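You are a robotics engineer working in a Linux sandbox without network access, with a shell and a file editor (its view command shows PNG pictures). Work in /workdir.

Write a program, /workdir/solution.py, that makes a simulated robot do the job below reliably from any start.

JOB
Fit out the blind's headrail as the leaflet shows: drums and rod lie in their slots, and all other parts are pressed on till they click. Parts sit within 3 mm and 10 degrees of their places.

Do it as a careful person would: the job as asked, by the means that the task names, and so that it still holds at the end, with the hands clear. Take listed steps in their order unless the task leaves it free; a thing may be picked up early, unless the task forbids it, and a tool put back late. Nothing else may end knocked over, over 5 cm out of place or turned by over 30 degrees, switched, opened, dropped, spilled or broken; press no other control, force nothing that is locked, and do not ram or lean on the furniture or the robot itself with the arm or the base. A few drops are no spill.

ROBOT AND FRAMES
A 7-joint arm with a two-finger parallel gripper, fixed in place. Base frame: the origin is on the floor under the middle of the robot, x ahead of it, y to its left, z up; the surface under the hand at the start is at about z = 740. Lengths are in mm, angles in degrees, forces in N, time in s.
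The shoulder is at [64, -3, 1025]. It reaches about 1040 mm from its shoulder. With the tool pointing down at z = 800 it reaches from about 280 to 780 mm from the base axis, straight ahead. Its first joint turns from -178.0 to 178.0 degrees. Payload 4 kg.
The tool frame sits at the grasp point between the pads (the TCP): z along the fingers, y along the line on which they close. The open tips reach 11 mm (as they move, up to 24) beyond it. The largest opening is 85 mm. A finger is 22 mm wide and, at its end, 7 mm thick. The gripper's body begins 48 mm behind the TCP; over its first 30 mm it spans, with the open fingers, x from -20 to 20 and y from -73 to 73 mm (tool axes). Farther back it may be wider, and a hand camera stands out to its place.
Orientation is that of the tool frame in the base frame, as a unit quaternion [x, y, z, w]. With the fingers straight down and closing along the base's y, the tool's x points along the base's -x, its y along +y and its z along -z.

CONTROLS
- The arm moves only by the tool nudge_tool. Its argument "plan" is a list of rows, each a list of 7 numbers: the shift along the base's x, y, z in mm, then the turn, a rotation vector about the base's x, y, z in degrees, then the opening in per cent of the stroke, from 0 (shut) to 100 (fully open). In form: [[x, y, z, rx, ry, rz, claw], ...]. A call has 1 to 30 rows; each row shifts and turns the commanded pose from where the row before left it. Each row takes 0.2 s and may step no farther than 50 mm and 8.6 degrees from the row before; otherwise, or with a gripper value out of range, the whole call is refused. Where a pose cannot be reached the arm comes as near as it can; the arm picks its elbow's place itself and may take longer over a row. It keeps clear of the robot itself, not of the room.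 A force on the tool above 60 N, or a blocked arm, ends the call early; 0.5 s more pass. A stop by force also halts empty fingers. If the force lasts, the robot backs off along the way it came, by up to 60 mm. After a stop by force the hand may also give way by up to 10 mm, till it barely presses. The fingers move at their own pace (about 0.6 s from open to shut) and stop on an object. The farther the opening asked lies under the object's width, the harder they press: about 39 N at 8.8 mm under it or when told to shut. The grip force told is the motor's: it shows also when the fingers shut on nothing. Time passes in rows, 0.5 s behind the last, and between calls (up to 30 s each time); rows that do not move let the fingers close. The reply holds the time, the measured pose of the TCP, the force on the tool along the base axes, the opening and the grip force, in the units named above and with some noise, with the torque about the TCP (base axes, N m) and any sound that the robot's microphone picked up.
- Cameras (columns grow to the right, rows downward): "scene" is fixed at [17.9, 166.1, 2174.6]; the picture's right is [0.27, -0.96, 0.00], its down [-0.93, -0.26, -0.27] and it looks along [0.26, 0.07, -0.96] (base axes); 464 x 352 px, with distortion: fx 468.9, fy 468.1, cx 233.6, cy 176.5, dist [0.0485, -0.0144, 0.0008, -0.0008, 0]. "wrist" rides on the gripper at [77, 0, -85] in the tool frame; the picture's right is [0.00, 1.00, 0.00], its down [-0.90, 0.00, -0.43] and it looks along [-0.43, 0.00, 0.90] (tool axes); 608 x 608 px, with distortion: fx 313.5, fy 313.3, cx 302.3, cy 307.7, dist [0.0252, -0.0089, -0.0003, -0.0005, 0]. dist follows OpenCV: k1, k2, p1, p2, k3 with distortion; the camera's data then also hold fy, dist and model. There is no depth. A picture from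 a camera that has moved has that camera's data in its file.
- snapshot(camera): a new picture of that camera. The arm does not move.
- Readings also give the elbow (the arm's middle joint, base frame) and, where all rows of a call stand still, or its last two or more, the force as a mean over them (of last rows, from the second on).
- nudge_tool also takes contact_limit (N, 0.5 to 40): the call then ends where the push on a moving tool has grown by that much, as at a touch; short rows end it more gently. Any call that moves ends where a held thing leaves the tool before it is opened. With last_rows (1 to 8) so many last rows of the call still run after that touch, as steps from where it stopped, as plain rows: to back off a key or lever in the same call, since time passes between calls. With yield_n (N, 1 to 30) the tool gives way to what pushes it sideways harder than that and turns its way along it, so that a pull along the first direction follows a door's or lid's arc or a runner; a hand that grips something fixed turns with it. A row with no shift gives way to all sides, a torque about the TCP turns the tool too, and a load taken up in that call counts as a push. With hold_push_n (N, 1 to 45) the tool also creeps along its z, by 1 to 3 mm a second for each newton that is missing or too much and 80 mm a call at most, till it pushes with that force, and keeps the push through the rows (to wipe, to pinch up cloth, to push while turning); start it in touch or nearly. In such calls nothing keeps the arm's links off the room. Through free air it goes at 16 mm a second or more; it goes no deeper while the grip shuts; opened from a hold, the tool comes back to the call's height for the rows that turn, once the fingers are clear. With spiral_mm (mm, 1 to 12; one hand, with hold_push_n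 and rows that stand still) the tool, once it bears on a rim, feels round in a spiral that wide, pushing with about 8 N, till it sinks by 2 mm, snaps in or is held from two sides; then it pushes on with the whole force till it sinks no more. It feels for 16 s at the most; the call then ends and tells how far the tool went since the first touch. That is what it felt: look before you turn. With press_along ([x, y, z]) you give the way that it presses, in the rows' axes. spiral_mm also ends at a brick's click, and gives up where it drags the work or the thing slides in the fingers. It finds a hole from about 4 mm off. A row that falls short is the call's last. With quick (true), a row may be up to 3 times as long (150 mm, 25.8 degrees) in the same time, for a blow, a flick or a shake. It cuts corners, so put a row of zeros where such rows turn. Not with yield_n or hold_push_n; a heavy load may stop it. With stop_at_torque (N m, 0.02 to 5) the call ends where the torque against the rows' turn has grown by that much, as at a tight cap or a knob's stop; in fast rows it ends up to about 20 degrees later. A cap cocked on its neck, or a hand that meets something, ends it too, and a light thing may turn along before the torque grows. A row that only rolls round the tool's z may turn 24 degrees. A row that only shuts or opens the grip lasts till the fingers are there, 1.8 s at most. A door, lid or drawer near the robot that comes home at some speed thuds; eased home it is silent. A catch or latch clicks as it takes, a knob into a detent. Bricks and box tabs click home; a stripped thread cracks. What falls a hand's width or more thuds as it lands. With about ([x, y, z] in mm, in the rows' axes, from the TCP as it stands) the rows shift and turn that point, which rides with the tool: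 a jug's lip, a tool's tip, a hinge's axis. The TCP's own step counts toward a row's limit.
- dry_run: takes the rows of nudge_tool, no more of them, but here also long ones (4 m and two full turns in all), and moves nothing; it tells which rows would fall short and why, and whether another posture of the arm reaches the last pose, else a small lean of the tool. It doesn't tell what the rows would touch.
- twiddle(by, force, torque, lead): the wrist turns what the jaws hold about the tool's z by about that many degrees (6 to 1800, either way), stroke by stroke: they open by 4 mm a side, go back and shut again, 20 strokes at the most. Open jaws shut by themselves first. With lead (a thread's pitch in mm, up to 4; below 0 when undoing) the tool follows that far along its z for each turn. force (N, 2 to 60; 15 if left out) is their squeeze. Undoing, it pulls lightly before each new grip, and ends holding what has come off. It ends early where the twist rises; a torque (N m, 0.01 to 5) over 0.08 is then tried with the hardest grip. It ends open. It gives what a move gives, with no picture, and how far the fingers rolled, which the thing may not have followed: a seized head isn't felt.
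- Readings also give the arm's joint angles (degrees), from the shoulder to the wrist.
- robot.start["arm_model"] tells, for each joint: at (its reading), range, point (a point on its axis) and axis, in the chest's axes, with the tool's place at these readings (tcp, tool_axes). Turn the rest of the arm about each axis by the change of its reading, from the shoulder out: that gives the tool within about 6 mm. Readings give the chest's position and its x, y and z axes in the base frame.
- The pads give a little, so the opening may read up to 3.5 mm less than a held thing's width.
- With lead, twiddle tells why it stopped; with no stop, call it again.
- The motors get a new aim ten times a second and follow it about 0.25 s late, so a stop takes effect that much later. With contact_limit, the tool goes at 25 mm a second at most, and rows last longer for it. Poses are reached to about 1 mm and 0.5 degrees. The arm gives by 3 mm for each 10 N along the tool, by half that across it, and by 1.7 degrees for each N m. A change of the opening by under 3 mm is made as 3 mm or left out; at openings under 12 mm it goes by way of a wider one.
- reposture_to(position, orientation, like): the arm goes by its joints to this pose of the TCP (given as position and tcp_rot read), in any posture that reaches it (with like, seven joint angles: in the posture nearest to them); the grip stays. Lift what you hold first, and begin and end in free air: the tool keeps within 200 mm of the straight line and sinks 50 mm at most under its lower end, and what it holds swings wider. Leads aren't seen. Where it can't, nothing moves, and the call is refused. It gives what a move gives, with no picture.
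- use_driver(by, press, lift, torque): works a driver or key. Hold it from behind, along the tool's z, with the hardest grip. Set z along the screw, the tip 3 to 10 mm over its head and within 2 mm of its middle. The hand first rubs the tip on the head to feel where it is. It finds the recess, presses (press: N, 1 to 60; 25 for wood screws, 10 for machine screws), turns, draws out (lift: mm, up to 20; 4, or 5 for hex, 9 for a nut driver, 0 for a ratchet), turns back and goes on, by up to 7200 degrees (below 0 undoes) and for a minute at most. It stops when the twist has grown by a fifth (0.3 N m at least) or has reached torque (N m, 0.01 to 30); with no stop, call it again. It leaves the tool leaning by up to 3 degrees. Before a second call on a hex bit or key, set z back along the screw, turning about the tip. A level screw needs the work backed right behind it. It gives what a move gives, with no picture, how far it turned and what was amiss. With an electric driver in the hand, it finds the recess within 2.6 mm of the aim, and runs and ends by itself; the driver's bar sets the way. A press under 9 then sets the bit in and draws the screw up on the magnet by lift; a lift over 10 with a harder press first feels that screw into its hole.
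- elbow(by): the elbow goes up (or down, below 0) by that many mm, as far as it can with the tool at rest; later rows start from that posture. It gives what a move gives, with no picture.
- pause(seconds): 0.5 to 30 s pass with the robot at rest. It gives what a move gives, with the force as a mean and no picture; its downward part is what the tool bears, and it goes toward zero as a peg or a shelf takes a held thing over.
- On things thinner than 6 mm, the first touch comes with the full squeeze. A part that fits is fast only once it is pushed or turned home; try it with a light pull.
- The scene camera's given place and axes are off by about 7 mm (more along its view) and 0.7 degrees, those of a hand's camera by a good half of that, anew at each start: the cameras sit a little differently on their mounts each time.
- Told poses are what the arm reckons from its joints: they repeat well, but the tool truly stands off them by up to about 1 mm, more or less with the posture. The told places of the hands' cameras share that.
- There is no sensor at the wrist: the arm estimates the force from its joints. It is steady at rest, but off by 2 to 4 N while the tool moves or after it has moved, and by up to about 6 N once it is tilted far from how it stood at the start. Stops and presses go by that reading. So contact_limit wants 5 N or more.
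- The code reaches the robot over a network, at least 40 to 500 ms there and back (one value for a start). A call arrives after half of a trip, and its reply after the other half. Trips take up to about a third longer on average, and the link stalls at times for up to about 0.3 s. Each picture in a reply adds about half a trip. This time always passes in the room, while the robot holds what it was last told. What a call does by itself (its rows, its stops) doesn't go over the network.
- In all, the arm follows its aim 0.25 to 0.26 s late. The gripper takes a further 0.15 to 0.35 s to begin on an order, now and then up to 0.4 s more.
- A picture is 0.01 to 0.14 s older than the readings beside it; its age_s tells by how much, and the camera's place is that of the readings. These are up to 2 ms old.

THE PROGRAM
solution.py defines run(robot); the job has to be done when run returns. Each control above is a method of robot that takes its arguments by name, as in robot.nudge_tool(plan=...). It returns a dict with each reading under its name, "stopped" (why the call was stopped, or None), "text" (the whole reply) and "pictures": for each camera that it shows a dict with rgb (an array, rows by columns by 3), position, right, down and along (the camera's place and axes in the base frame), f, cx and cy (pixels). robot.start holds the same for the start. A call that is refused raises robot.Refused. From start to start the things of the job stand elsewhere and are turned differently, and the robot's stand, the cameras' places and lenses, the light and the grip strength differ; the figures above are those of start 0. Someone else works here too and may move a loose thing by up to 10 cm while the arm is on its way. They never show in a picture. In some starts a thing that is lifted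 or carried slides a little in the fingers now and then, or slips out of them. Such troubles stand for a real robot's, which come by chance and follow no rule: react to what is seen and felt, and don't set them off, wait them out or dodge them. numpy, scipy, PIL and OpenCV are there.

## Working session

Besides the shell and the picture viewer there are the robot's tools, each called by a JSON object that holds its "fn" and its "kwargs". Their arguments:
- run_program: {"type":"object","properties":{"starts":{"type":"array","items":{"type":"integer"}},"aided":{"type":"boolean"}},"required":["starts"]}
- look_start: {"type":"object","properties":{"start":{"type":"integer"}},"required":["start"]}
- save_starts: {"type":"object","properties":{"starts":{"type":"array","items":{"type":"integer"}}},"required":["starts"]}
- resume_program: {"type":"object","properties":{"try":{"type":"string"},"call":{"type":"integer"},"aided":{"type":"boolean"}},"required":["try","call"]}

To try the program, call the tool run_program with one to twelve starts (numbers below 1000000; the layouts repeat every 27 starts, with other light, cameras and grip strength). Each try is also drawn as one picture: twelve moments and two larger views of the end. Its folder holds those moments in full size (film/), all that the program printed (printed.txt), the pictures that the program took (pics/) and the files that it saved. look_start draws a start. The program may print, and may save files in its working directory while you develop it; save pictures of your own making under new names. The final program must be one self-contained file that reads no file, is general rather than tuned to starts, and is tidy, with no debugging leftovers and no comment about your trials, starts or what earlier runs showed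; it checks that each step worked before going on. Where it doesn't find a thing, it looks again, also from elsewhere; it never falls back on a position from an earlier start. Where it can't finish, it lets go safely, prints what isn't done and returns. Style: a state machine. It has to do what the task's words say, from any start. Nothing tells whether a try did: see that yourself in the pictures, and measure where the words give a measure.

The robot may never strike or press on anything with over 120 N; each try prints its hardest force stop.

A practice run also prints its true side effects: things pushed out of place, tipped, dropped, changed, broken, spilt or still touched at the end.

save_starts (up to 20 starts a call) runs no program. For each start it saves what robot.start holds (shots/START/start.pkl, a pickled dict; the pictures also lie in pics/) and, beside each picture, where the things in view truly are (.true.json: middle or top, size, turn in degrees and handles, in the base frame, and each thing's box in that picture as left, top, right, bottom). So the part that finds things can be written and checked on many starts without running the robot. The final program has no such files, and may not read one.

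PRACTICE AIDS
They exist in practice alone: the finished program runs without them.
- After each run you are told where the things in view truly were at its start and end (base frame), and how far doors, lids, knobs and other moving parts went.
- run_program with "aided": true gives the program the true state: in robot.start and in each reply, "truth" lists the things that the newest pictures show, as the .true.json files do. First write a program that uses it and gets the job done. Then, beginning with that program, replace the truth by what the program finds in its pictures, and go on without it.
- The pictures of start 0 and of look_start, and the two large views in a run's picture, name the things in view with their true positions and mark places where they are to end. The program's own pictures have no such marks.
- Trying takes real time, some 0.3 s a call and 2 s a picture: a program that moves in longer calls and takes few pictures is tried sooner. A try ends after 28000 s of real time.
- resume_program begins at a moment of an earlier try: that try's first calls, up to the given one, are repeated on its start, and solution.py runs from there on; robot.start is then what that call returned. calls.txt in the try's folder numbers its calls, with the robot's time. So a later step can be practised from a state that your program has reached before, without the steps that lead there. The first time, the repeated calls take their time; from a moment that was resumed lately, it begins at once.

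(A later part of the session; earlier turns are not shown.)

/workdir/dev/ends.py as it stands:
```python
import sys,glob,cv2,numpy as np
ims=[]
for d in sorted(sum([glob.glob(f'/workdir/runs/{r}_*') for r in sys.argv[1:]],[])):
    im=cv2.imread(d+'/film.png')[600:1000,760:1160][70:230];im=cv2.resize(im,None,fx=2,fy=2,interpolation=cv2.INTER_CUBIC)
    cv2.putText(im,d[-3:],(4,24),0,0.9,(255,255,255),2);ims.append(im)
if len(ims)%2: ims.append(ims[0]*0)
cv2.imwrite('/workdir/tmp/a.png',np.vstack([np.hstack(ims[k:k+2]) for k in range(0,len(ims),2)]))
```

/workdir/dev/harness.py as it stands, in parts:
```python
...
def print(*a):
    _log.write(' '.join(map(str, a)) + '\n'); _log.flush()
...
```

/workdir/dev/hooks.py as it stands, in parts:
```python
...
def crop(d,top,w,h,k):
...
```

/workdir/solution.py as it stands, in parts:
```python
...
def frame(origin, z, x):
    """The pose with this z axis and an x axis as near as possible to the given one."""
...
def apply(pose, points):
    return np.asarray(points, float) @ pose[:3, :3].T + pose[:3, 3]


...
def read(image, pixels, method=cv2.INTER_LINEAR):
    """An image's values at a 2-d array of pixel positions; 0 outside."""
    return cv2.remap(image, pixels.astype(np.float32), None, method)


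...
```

View /workdir/tmp/a.png

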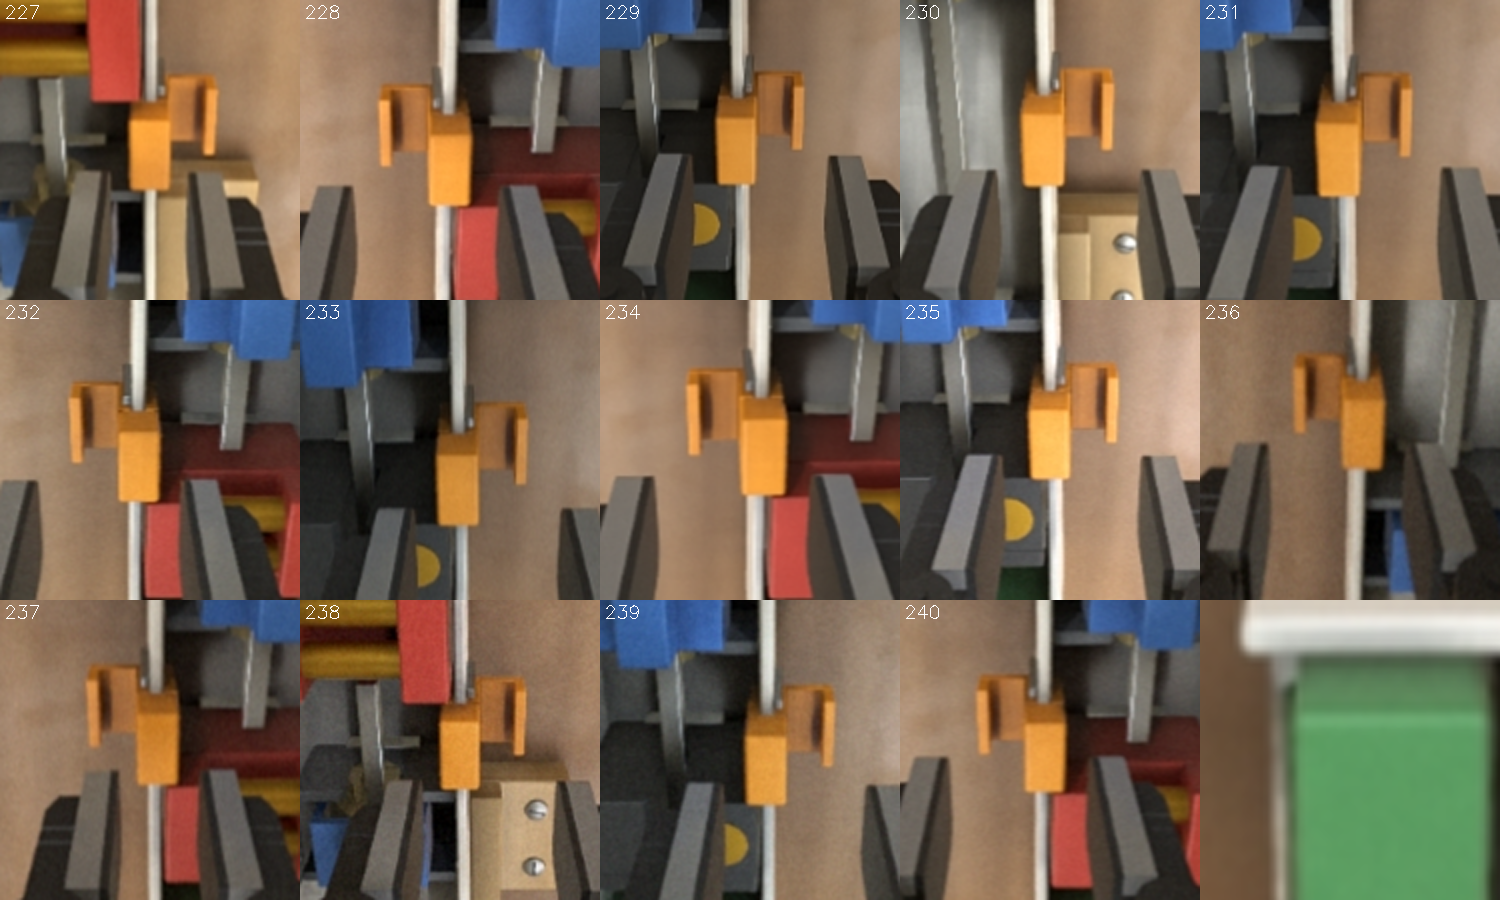

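{"fn": "run_program", "kwargs": {"starts": [241,242,243,244,245,246,247]}}

```text
start 241: the program ran to its end; ended at 2297 s after 991 calls; force stops 0; side effects: none; picture: runs/041_start241/film.png
truly, at the start (base frame, mm): ladder drum middle [365.0, -432.0, 753.0], turned 70.0 degrees; ladder drum middle [562.0, -468.0, 753.0], turned -33.0 degrees; ladder drum middle [545.0, -341.0, 753.0], turned 26.0 degrees; tilt rod middle [602.0, -80.0, 759.0], turned -90.0 degrees; drum cradle middle [655.0, 249.0, 755.0], turned 141.0 degrees; drum cradle middle [600.0, 367.0, 755.0], turned 114.0 degrees; drum cradle middle [299.0, 13.0, 755.0], turned 20.0 degrees; tilt gear middle [543.0, 242.0, 755.0], turned -126.0 degrees; cord lock middle [643.0, -563.0, 756.0], turned 72.0 degrees; drum clip middle [316.0, 188.0, 752.0], turned 173.0 degrees; drum clip middle [430.0, 232.0, 752.0], turned 96.0 degrees; drum clip middle [434.0, 145.0, 752.0], turned -33.0 degrees; end brace middle [412.0, -46.0, 747.0], turned 26.0 degrees; end brace middle [372.0, -217.0, 747.0], turned -19.0 degrees; valance hook middle [496.0, -513.0, 750.0], turned -147.0 degrees; valance hook middle [567.0, -400.0, 750.0], turned -5.0 degrees
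truly, at the end (base frame, mm): ladder drum middle [495.0, -80.0, 780.0], turned 90.0 degrees; ladder drum middle [495.0, -236.0, 780.0], turned -90.0 degrees; ladder drum middle [495.0, 76.0, 780.0], turned 90.0 degrees; tilt rod middle [495.0, -66.0, 779.0], turned -90.0 degrees; drum cradle middle [495.0, -80.0, 773.0], turned 90.0 degrees; drum cradle middle [495.0, -235.0, 773.0], turned 90.0 degrees; drum cradle middle [495.0, 75.0, 773.0], turned 90.0 degrees; tilt gear middle [495.0, 142.0, 781.0], turned -90.0 degrees; cord lock middle [495.0, -304.0, 781.0], turned -90.0 degrees; drum clip middle [495.0, -80.0, 792.0], turned -90.0 degrees; drum clip middle [495.0, 76.0, 792.0], turned -90.0 degrees; drum clip middle [495.0, -236.0, 792.0], turned 90.0 degrees; end brace middle [495.0, 189.0, 782.0], turned 90.0 degrees; end brace middle [495.0, -349.0, 782.0], turned -90.0 degrees; valance hook middle [462.0, -275.0, 793.0], turned -90.0 degrees; valance hook middle [461.0, 115.0, 793.0], turned -90.0 degrees
drum clip: it has moved

start 242: the program ran to its end; ended at 2544 s after 1072 calls; force stops 0; side effects: none; picture: runs/041_start242/film.png
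truly, at the start (base frame, mm): ladder drum middle [267.0, -211.0, 753.0], turned 52.0 degrees; ladder drum middle [442.0, -147.0, 753.0], turned 149.0 degrees; ladder drum middle [400.0, -291.0, 753.0], turned 1.0 degrees; tilt rod middle [602.0, -80.0, 759.0], turned -90.0 degrees; drum cradle middle [439.0, 203.0, 755.0], turned -52.0 degrees; drum cradle middle [490.0, 289.0, 755.0], turned 25.0 degrees; drum cradle middle [316.0, -85.0, 755.0], turned 67.0 degrees; tilt gear middle [360.0, 232.0, 755.0], turned -76.0 degrees; cord lock middle [526.0, -481.0, 756.0], turned -63.0 degrees; drum clip middle [663.0, 27.0, 752.0], turned -16.0 degrees; drum clip middle [312.0, 114.0, 752.0], turned -156.0 degrees; drum clip middle [748.0, 217.0, 752.0], turned 66.0 degrees; end brace middle [629.0, 216.0, 747.0], turned -127.0 degrees; end brace middle [338.0, -218.0, 747.0], turned -2.0 degrees; valance hook middle [419.0, -76.0, 750.0], turned 135.0 degrees; valance hook middle [652.0, -353.0, 750.0], turned 85.0 degrees
truly, at the end (base frame, mm): ladder drum middle [496.0, 76.0, 780.0], turned 90.0 degrees; ladder drum middle [495.0, -234.0, 780.0], turned 90.0 degrees; ladder drum middle [496.0, -79.0, 780.0], turned 90.0 degrees; tilt rod middle [496.0, -69.0, 779.0], turned -90.0 degrees; drum cradle middle [495.0, 75.0, 773.0], turned -90.0 degrees; drum cradle middle [495.0, -235.0, 773.0], turned 90.0 degrees; drum cradle middle [495.0, -80.0, 773.0], turned 90.0 degrees; tilt gear middle [495.0, 142.0, 781.0], turned -89.0 degrees; cord lock middle [495.0, -304.0, 781.0], turned -90.0 degrees; drum clip middle [496.0, 76.0, 792.0], turned 90.0 degrees; drum clip middle [496.0, -79.0, 792.0], turned 90.0 degrees; drum clip middle [495.0, -234.0, 792.0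], turned 90.0 degrees; end brace middle [495.0, 189.0, 782.0], turned 90.0 degrees; end brace middle [495.0, -349.0, 782.0], turned -90.0 degrees; valance hook middle [462.0, 115.0, 793.0], turned -90.0 degrees; valance hook middle [462.0, -30.0, 793.0], turned -90.0 degrees
drum cradle: it has moved in the fingers
drum cradle: it slipped out of the fingers
cord lock: it has moved
tilt rod: it has moved in the fingers

start 243: the program ran to its end; ended at 2276 s after 1049 calls; force stops 0; side effects: none; picture: runs/041_start243/film.png
truly, at the start (base frame, mm): ladder drum middle [387.0, 103.0, 753.0], turned -54.0 degrees; ladder drum middle [517.0, 130.0, 753.0], turned -147.0 degrees; ladder drum middle [738.0, 304.0, 753.0], turned 81.0 degrees; tilt rod middle [553.0, 369.0, 759.0], turned -45.0 degrees; drum cradle middle [280.0, 409.0, 755.0], turned -34.0 degrees; drum cradle middle [147.0, 392.0, 755.0], turned -155.0 degrees; drum cradle middle [444.0, 547.0, 755.0], turned -136.0 degrees; tilt gear middle [159.0, 664.0, 755.0], turned 150.0 degrees; cord lock middle [777.0, 169.0, 756.0], turned 140.0 degrees; drum clip middle [200.0, 563.0, 752.0], turned -122.0 degrees; drum clip middle [213.0, 468.0, 752.0], turned 74.0 degrees; drum clip middle [340.0, 616.0, 752.0], turned -71.0 degrees; end brace middle [501.0, 9.0, 747.0], turned -5.0 degrees; end brace middle [362.0, 287.0, 747.0], turned 64.0 degrees; valance hook middle [579.0, 80.0, 750.0], turned 173.0 degrees; valance hook middle [701.0, 15.0, 750.0], turned 161.0 degrees
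truly, at the end (base frame, mm): ladder drum middle [368.0, 404.0, 780.0], turned -45.0 degrees; ladder drum middle [478.0, 293.0, 780.0], turned 135.0 degrees; ladder drum middle [586.0, 184.0, 780.0], turned 135.0 degrees; tilt rod middle [470.0, 301.0, 779.0], turned -45.0 degrees; drum cradle middle [368.0, 403.0, 773.0], turned -45.0 degrees; drum cradle middle [587.0, 184.0, 773.0], turned 135.0 degrees; drum cradle middle [477.0, 293.0, 773.0], turned 135.0 degrees; tilt gear middle [320.0, 450.0, 781.0], turned -45.0 degrees; cord lock middle [636.0, 135.0, 781.0], turned 135.0 degrees; drum clip middle [478.0, 293.0, 792.0], turned 135.0 degrees; drum clip middle [586.0, 184.0, 792.0], turned 135.0 degrees; drum clip middle [368.0, 404.0, 792.0], turned 135.0 degrees; end brace middle [668.0, 103.0, 782.0], turned 135.0 degrees; end brace middle [287.0, 484.0, 782.0], turned -45.0 degrees; valance hook middle [316.0, 408.0, 793.0], turned -45.0 degrees; valance hook middle [591.0, 132.0, 793.0], turned -45.0 degrees
drum clip: it slipped out of the fingers
valance hook: it slipped out of the fingers
valance hook: it slipped out of the fingers

start 244: the program ran to its end; ended at 1942 s after 965 calls; force stops 0; side effects: none; picture: runs/041_start244/film.png
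truly, at the start (base frame, mm): ladder drum middle [564.0, 7.0, 753.0], turned 33.0 degrees; ladder drum middle [504.0, 156.0, 753.0], turned 97.0 degrees; ladder drum middle [718.0, 119.0, 753.0], turned -79.0 degrees; tilt rod middle [588.0, 334.0, 759.0], turned -45.0 degrees; drum cradle middle [357.0, 587.0, 755.0], turned 24.0 degrees; drum cradle middle [234.0, 577.0, 755.0], turned 173.0 degrees; drum cradle middle [144.0, 328.0, 755.0], turned 65.0 degrees; tilt gear middle [410.0, 222.0, 755.0], turned 31.0 degrees; cord lock middle [925.0, 117.0, 756.0], turned -70.0 degrees; drum clip middle [328.0, 333.0, 752.0], turned 28.0 degrees; drum clip middle [259.0, 356.0, 752.0], turned 89.0 degrees; drum clip middle [377.0, 470.0, 752.0], turned 26.0 degrees; end brace middle [564.0, 296.0, 747.0], turned 32.0 degrees; end brace middle [191.0, 409.0, 747.0], turned -171.0 degrees; valance hook middle [675.0, 183.0, 750.0], turned 58.0 degrees; valance hook middle [775.0, -25.0, 750.0], turned 84.0 degrees
truly, at the end (base frame, mm): ladder drum middle [623.0, 148.0, 780.0], turned -45.0 degrees; ladder drum middle [403.0, 369.0, 780.0], turned 135.0 degrees; ladder drum middle [513.0, 258.0, 780.0], turned -45.0 degrees; tilt rod middle [504.0, 268.0, 779.0], turned -45.0 degrees; drum cradle middle [403.0, 368.0, 773.0], turned -45.0 degrees; drum cradle middle [622.0, 148.0, 773.0], turned 135.0 degrees; drum cradle middle [513.0, 258.0, 773.0], turned 135.0 degrees; tilt gear middle [356.0, 415.0, 781.0], turned -45.0 degrees; cord lock middle [671.0, 100.0, 781.0], turned 135.0 degrees; drum clip middle [513.0, 258.0, 792.0], turned -45.0 degrees; drum clip middle [623.0, 148.0, 792.0], turned -45.0 degrees; drum clip middle [403.0, 369.0, 792.0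], turned 135.0 degrees; end brace middle [703.0, 68.0, 782.0], turned -45.0 degrees; end brace middle [322.0, 448.0, 782.0], turned 135.0 degrees; valance hook middle [351.0, 372.0, 793.0], turned -45.0 degrees; valance hook middle [627.0, 97.0, 793.0], turned -45.0 degrees
drum clip: it slipped out of the fingers

start 245: the program ran to its end; ended at 1778 s after 884 calls; force stops 0; side effects: none; picture: runs/041_start245/film.png
truly, at the start (base frame, mm): ladder drum middle [314.0, -169.0, 753.0], turned 109.0 degrees; ladder drum middle [430.0, -6.0, 753.0], turned -134.0 degrees; ladder drum middle [372.0, -287.0, 753.0], turned 124.0 degrees; tilt rod middle [602.0, -80.0, 759.0], turned -90.0 degrees; drum cradle middle [384.0, 226.0, 755.0], turned -46.0 degrees; drum cradle middle [347.0, 67.0, 755.0], turned -77.0 degrees; drum cradle middle [282.0, -73.0, 755.0], turned 132.0 degrees; tilt gear middle [625.0, 320.0, 755.0], turned -23.0 degrees; cord lock middle [659.0, -358.0, 756.0], turned -37.0 degrees; drum clip middle [294.0, 213.0, 752.0], turned 83.0 degrees; drum clip middle [588.0, 406.0, 752.0], turned 158.0 degrees; drum clip middle [537.0, 247.0, 752.0], turned 14.0 degrees; end brace middle [428.0, -360.0, 747.0], turned 50.0 degrees; end brace middle [364.0, -451.0, 747.0], turned -17.0 degrees; valance hook middle [381.0, -196.0, 750.0], turned 163.0 degrees; valance hook middle [283.0, -300.0, 750.0], turned -89.0 degrees
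truly, at the end (base frame, mm): ladder drum middle [495.0, -79.0, 780.0], turned 90.0 degrees; ladder drum middle [496.0, 76.0, 780.0], turned -90.0 degrees; ladder drum middle [495.0, -235.0, 780.0], turned 90.0 degrees; tilt rod middle [495.0, -67.0, 779.0], turned -90.0 degrees; drum cradle middle [495.0, -235.0, 773.0], turned -90.0 degrees; drum cradle middle [495.0, 75.0, 773.0], turned -90.0 degrees; drum cradle middle [495.0, -80.0, 773.0], turned 90.0 degrees; tilt gear middle [495.0, 142.0, 781.0], turned -90.0 degrees; cord lock middle [495.0, -304.0, 781.0], turned 90.0 degrees; drum clip middle [495.0, -79.0, 792.0], turned 90.0 degrees; drum clip middle [495.0, -235.0, 792.0], turned -90.0 degrees; drum clip middle [496.0, 76.0, 792.0], turned 90.0 degrees; end brace middle [495.0, 189.0, 782.0], turned -90.0 degrees; end brace middle [495.0, -349.0, 782.0], turned 90.0 degrees; valance hook middle [461.0, 115.0, 793.0], turned -90.0 degrees; valance hook middle [462.0, -30.0, 793.0], turned -90.0 degrees
drum cradle: it has moved

start 246: the program ran to its end; ended at 2520 s after 1068 calls; force stops 0; side effects: none; picture: runs/041_start246/film.png
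truly, at the start (base frame, mm): ladder drum middle [350.0, -396.0, 753.0], turned -117.0 degrees; ladder drum middle [-94.0, -349.0, 753.0], turned 100.0 degrees; ladder drum middle [92.0, -383.0, 753.0], turned -111.0 degrees; tilt rod middle [270.0, -552.0, 759.0], turned 180.0 degrees; drum cradle middle [361.0, -297.0, 755.0], turned 168.0 degrees; drum cradle middle [297.0, -279.0, 755.0], turned 7.0 degrees; drum cradle middle [307.0, -496.0, 755.0], turned 91.0 degrees; tilt gear middle [742.0, -441.0, 755.0], turned 113.0 degrees; cord lock middle [-115.0, -433.0, 756.0], turned 39.0 degrees; drum clip middle [531.0, -586.0, 752.0], turned 52.0 degrees; drum clip middle [563.0, -395.0, 752.0], turned 83.0 degrees; drum clip middle [610.0, -483.0, 752.0], turned -45.0 degrees; end brace middle [428.0, -282.0, 747.0], turned -104.0 degrees; end brace middle [126.0, -287.0, 747.0], turned -56.0 degrees; valance hook middle [205.0, -383.0, 750.0], turned 122.0 degrees; valance hook middle [-15.0, -566.0, 750.0], turned -38.0 degrees
truly, at the end (base frame, mm): ladder drum middle [271.0, -445.0, 780.0], turned -180.0 degrees; ladder drum middle [116.0, -444.0, 780.0], turned 180.0 degrees; ladder drum middle [425.0, -445.0, 780.0], turned -180.0 degrees; tilt rod middle [282.0, -445.0, 779.0], turned 180.0 degrees; drum cradle middle [115.0, -445.0, 773.0], turned 180.0 degrees; drum cradle middle [270.0, -445.0, 773.0], turned 0.0 degrees; drum cradle middle [425.0, -445.0, 773.0], turned -180.0 degrees; tilt gear middle [492.0, -445.0, 781.0], turned -180.0 degrees; cord lock middle [46.0, -445.0, 781.0], turned 0.0 degrees; drum clip middle [271.0, -445.0, 792.0], turned 0.0 degrees; drum clip middle [425.0, -445.0, 792.0], turned -180.0 degrees; drum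 clip middle [116.0, -444.0, 792.0], turned 180.0 degrees; end brace middle [539.0, -445.0, 782.0], turned 0.0 degrees; end brace middle [1.0, -445.0, 782.0], turned 0.0 degrees; valance hook middle [465.0, -411.0, 793.0], turned -180.0 degrees; valance hook middle [320.0, -411.0, 793.0], turned -180.0 degrees
drum cradle: it touched down too early
drum cradle: it slipped out of the fingers
ladder drum: the fingers did not shut on it as planned
ladder drum: it slipped out of the fingers
ladder drum: it slipped out of the fingers

start 247: the program ran to its end; ended at 1851 s after 958 calls; force stops 0; side effects: none; picture: runs/041_start247/film.png
truly, at the start (base frame, mm): ladder drum middle [411.0, -26.0, 753.0], turned 39.0 degrees; ladder drum middle [293.0, -196.0, 753.0], turned -160.0 degrees; ladder drum middle [707.0, -421.0, 753.0], turned -168.0 degrees; tilt rod middle [602.0, -80.0, 759.0], turned -90.0 degrees; drum cradle middle [538.0, 251.0, 755.0], turned 10.0 degrees; drum cradle middle [340.0, 216.0, 755.0], turned -78.0 degrees; drum cradle middle [414.0, -136.0, 755.0], turned -154.0 degrees; tilt gear middle [416.0, 271.0, 755.0], turned 21.0 degrees; cord lock middle [602.0, -344.0, 756.0], turned -86.0 degrees; drum clip middle [729.0, 209.0, 752.0], turned 55.0 degrees; drum clip middle [639.0, 355.0, 752.0], turned -3.0 degrees; drum clip middle [306.0, 61.0, 752.0], turned 119.0 degrees; end brace middle [417.0, 112.0, 747.0], turned -103.0 degrees; end brace middle [333.0, -92.0, 747.0], turned 8.0 degrees; valance hook middle [505.0, -448.0, 750.0], turned -134.0 degrees; valance hook middle [416.0, -453.0, 750.0], turned -14.0 degrees
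truly, at the end (base frame, mm): ladder drum middle [496.0, 76.0, 780.0], turned 90.0 degrees; ladder drum middle [495.0, -81.0, 780.0], turned -90.0 degrees; ladder drum middle [496.0, -235.0, 780.0], turned 90.0 degrees; tilt rod middle [495.0, -67.0, 779.0], turned -90.0 degrees; drum cradle middle [495.0, 75.0, 773.0], turned 90.0 degrees; drum cradle middle [495.0, -235.0, 773.0], turned -90.0 degrees; drum cradle middle [495.0, -80.0, 773.0], turned -90.0 degrees; tilt gear middle [495.0, 142.0, 781.0], turned -90.0 degrees; cord lock middle [495.0, -304.0, 781.0], turned -90.0 degrees; drum clip middle [495.0, -81.0, 792.0], turned -90.0 degrees; drum clip middle [496.0, -235.0, 792.0], turned 90.0 degrees; drum clip middle [496.0, 76.0, 792.0], turned 90.0 degrees; end brace middle [495.0, 189.0, 782.0], turned 90.0 degrees; end brace middle [495.0, -349.0, 782.0], turned -90.0 degrees; valance hook middle [462.0, -30.0, 793.0], turned -90.0 degrees; valance hook middle [462.0, -275.0, 793.0], turned -90.0 degrees
end brace: it slipped out of the fingers
valance hook: it slipped out of the fingers
valance hook: it slipped out of the fingers
```

```bash
cd /workdir/dev && export OMP_NUM_THREADS=1 && python3 - <<'E'
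src=open('hooks.py').read().split('ims=[]\nfor d,(a,b)')[0]
exec(src)
ENDS={241:[(495,189),(495,-349)],242:[(495,189),(495,-349)],243:[(287,484),(668,103)],244:[(322,448),(703,68)],245:[(495,189),(495,-349)],246:[(539,-445),(1,-445)],247:[(495,189),(495,-349)]}
UN={241:-50,242:195,243:-50,244:-50,245:195,246:195,247:-195}
cols=[]
for d,(a,b) in ENDS.items():
    a,b=np.r_[a,740.],np.r_[b,740.];rail=frame((a+b)/2,Z,b-a)
    cols.append(np.vstack([crop(d,apply(rail,[UN[d],-26.8,68]),150,150,1.6),crop(d,a+Z*65.5,150,150,1.6),crop(d,b+Z*65.5,150,150,1.6)]))
cv2.imwrite('/workdir/tmp/h41.png',np.hstack(cols))
E
python3 ends.py 041; cd ..; cmp solution.py runs/041_start247/solution.py && echo same; cat runs/039_*/printed.txt runs/04[01]_*/printed.txt | cut -d: -f2 | sort | uniq -c; grep -l slipped runs/039_*/printed.txt runs/04[01]_*/printed.txt | wc -l
```

```text
same
      1  it does not lie where it was seen
      5  it has moved
      3  it has moved in the fingers
     18  it slipped out of the fingers
      1  it touched down too early
      2  something is in the way
      4  the fingers did not shut on it as planned
      1  the hand cannot get round it
9
```

View /workdir/tmp/h41.png

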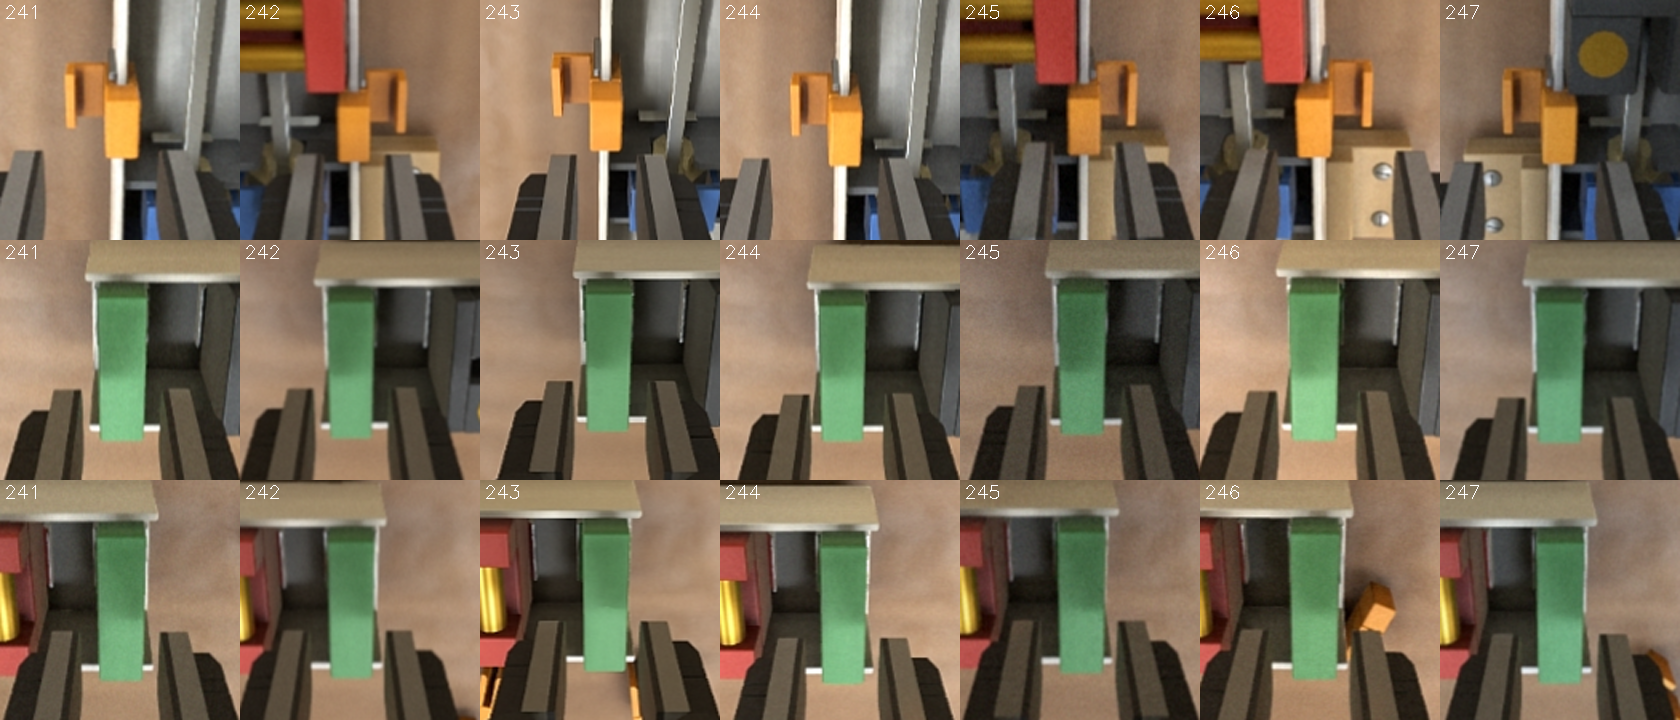

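View /workdir/tmp/a.png

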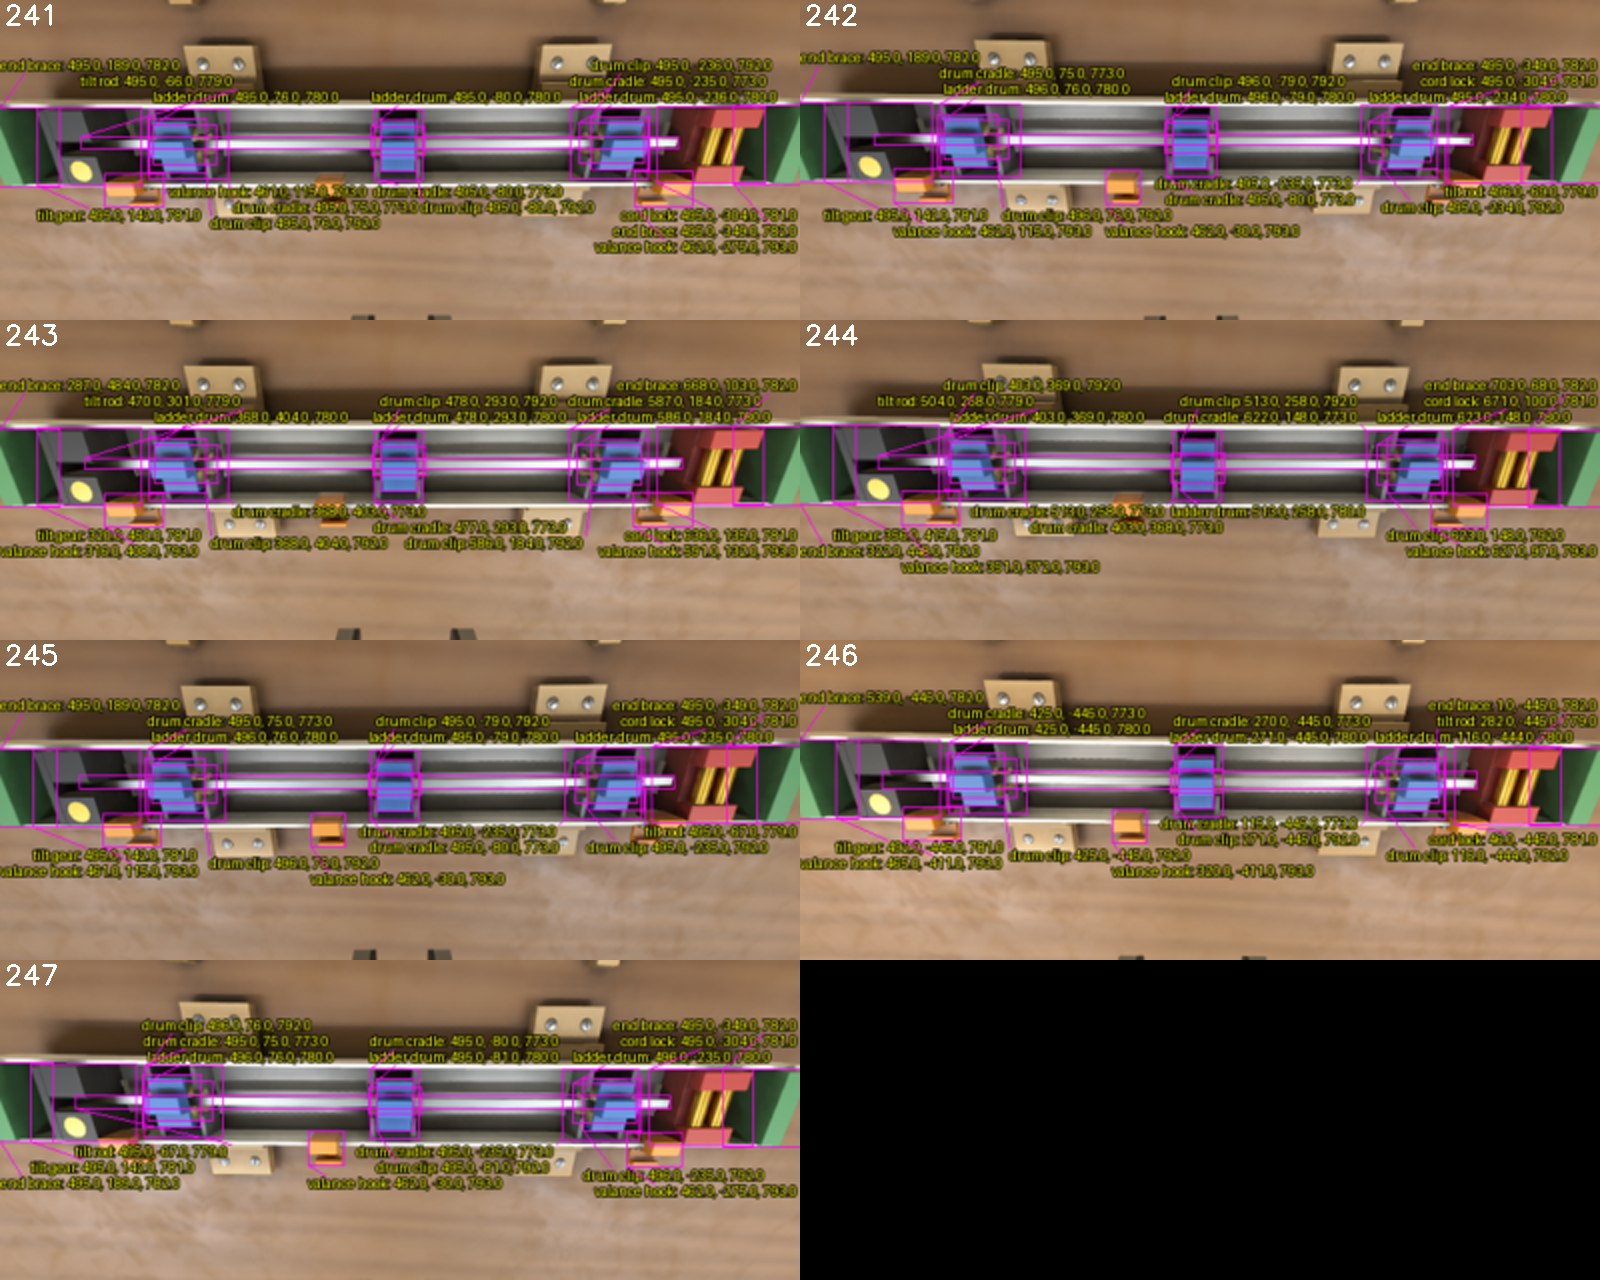

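```bash
cd /workdir && cmp solution.py tmp/final_v25.py && cmp solution.py runs/041_start247/solution.py && python3 -c "import ast;ast.parse(open('solution.py').read());print('identical and parses')" && wc -l solution.py
```

```text
identical and parses
2530 solution.py
```

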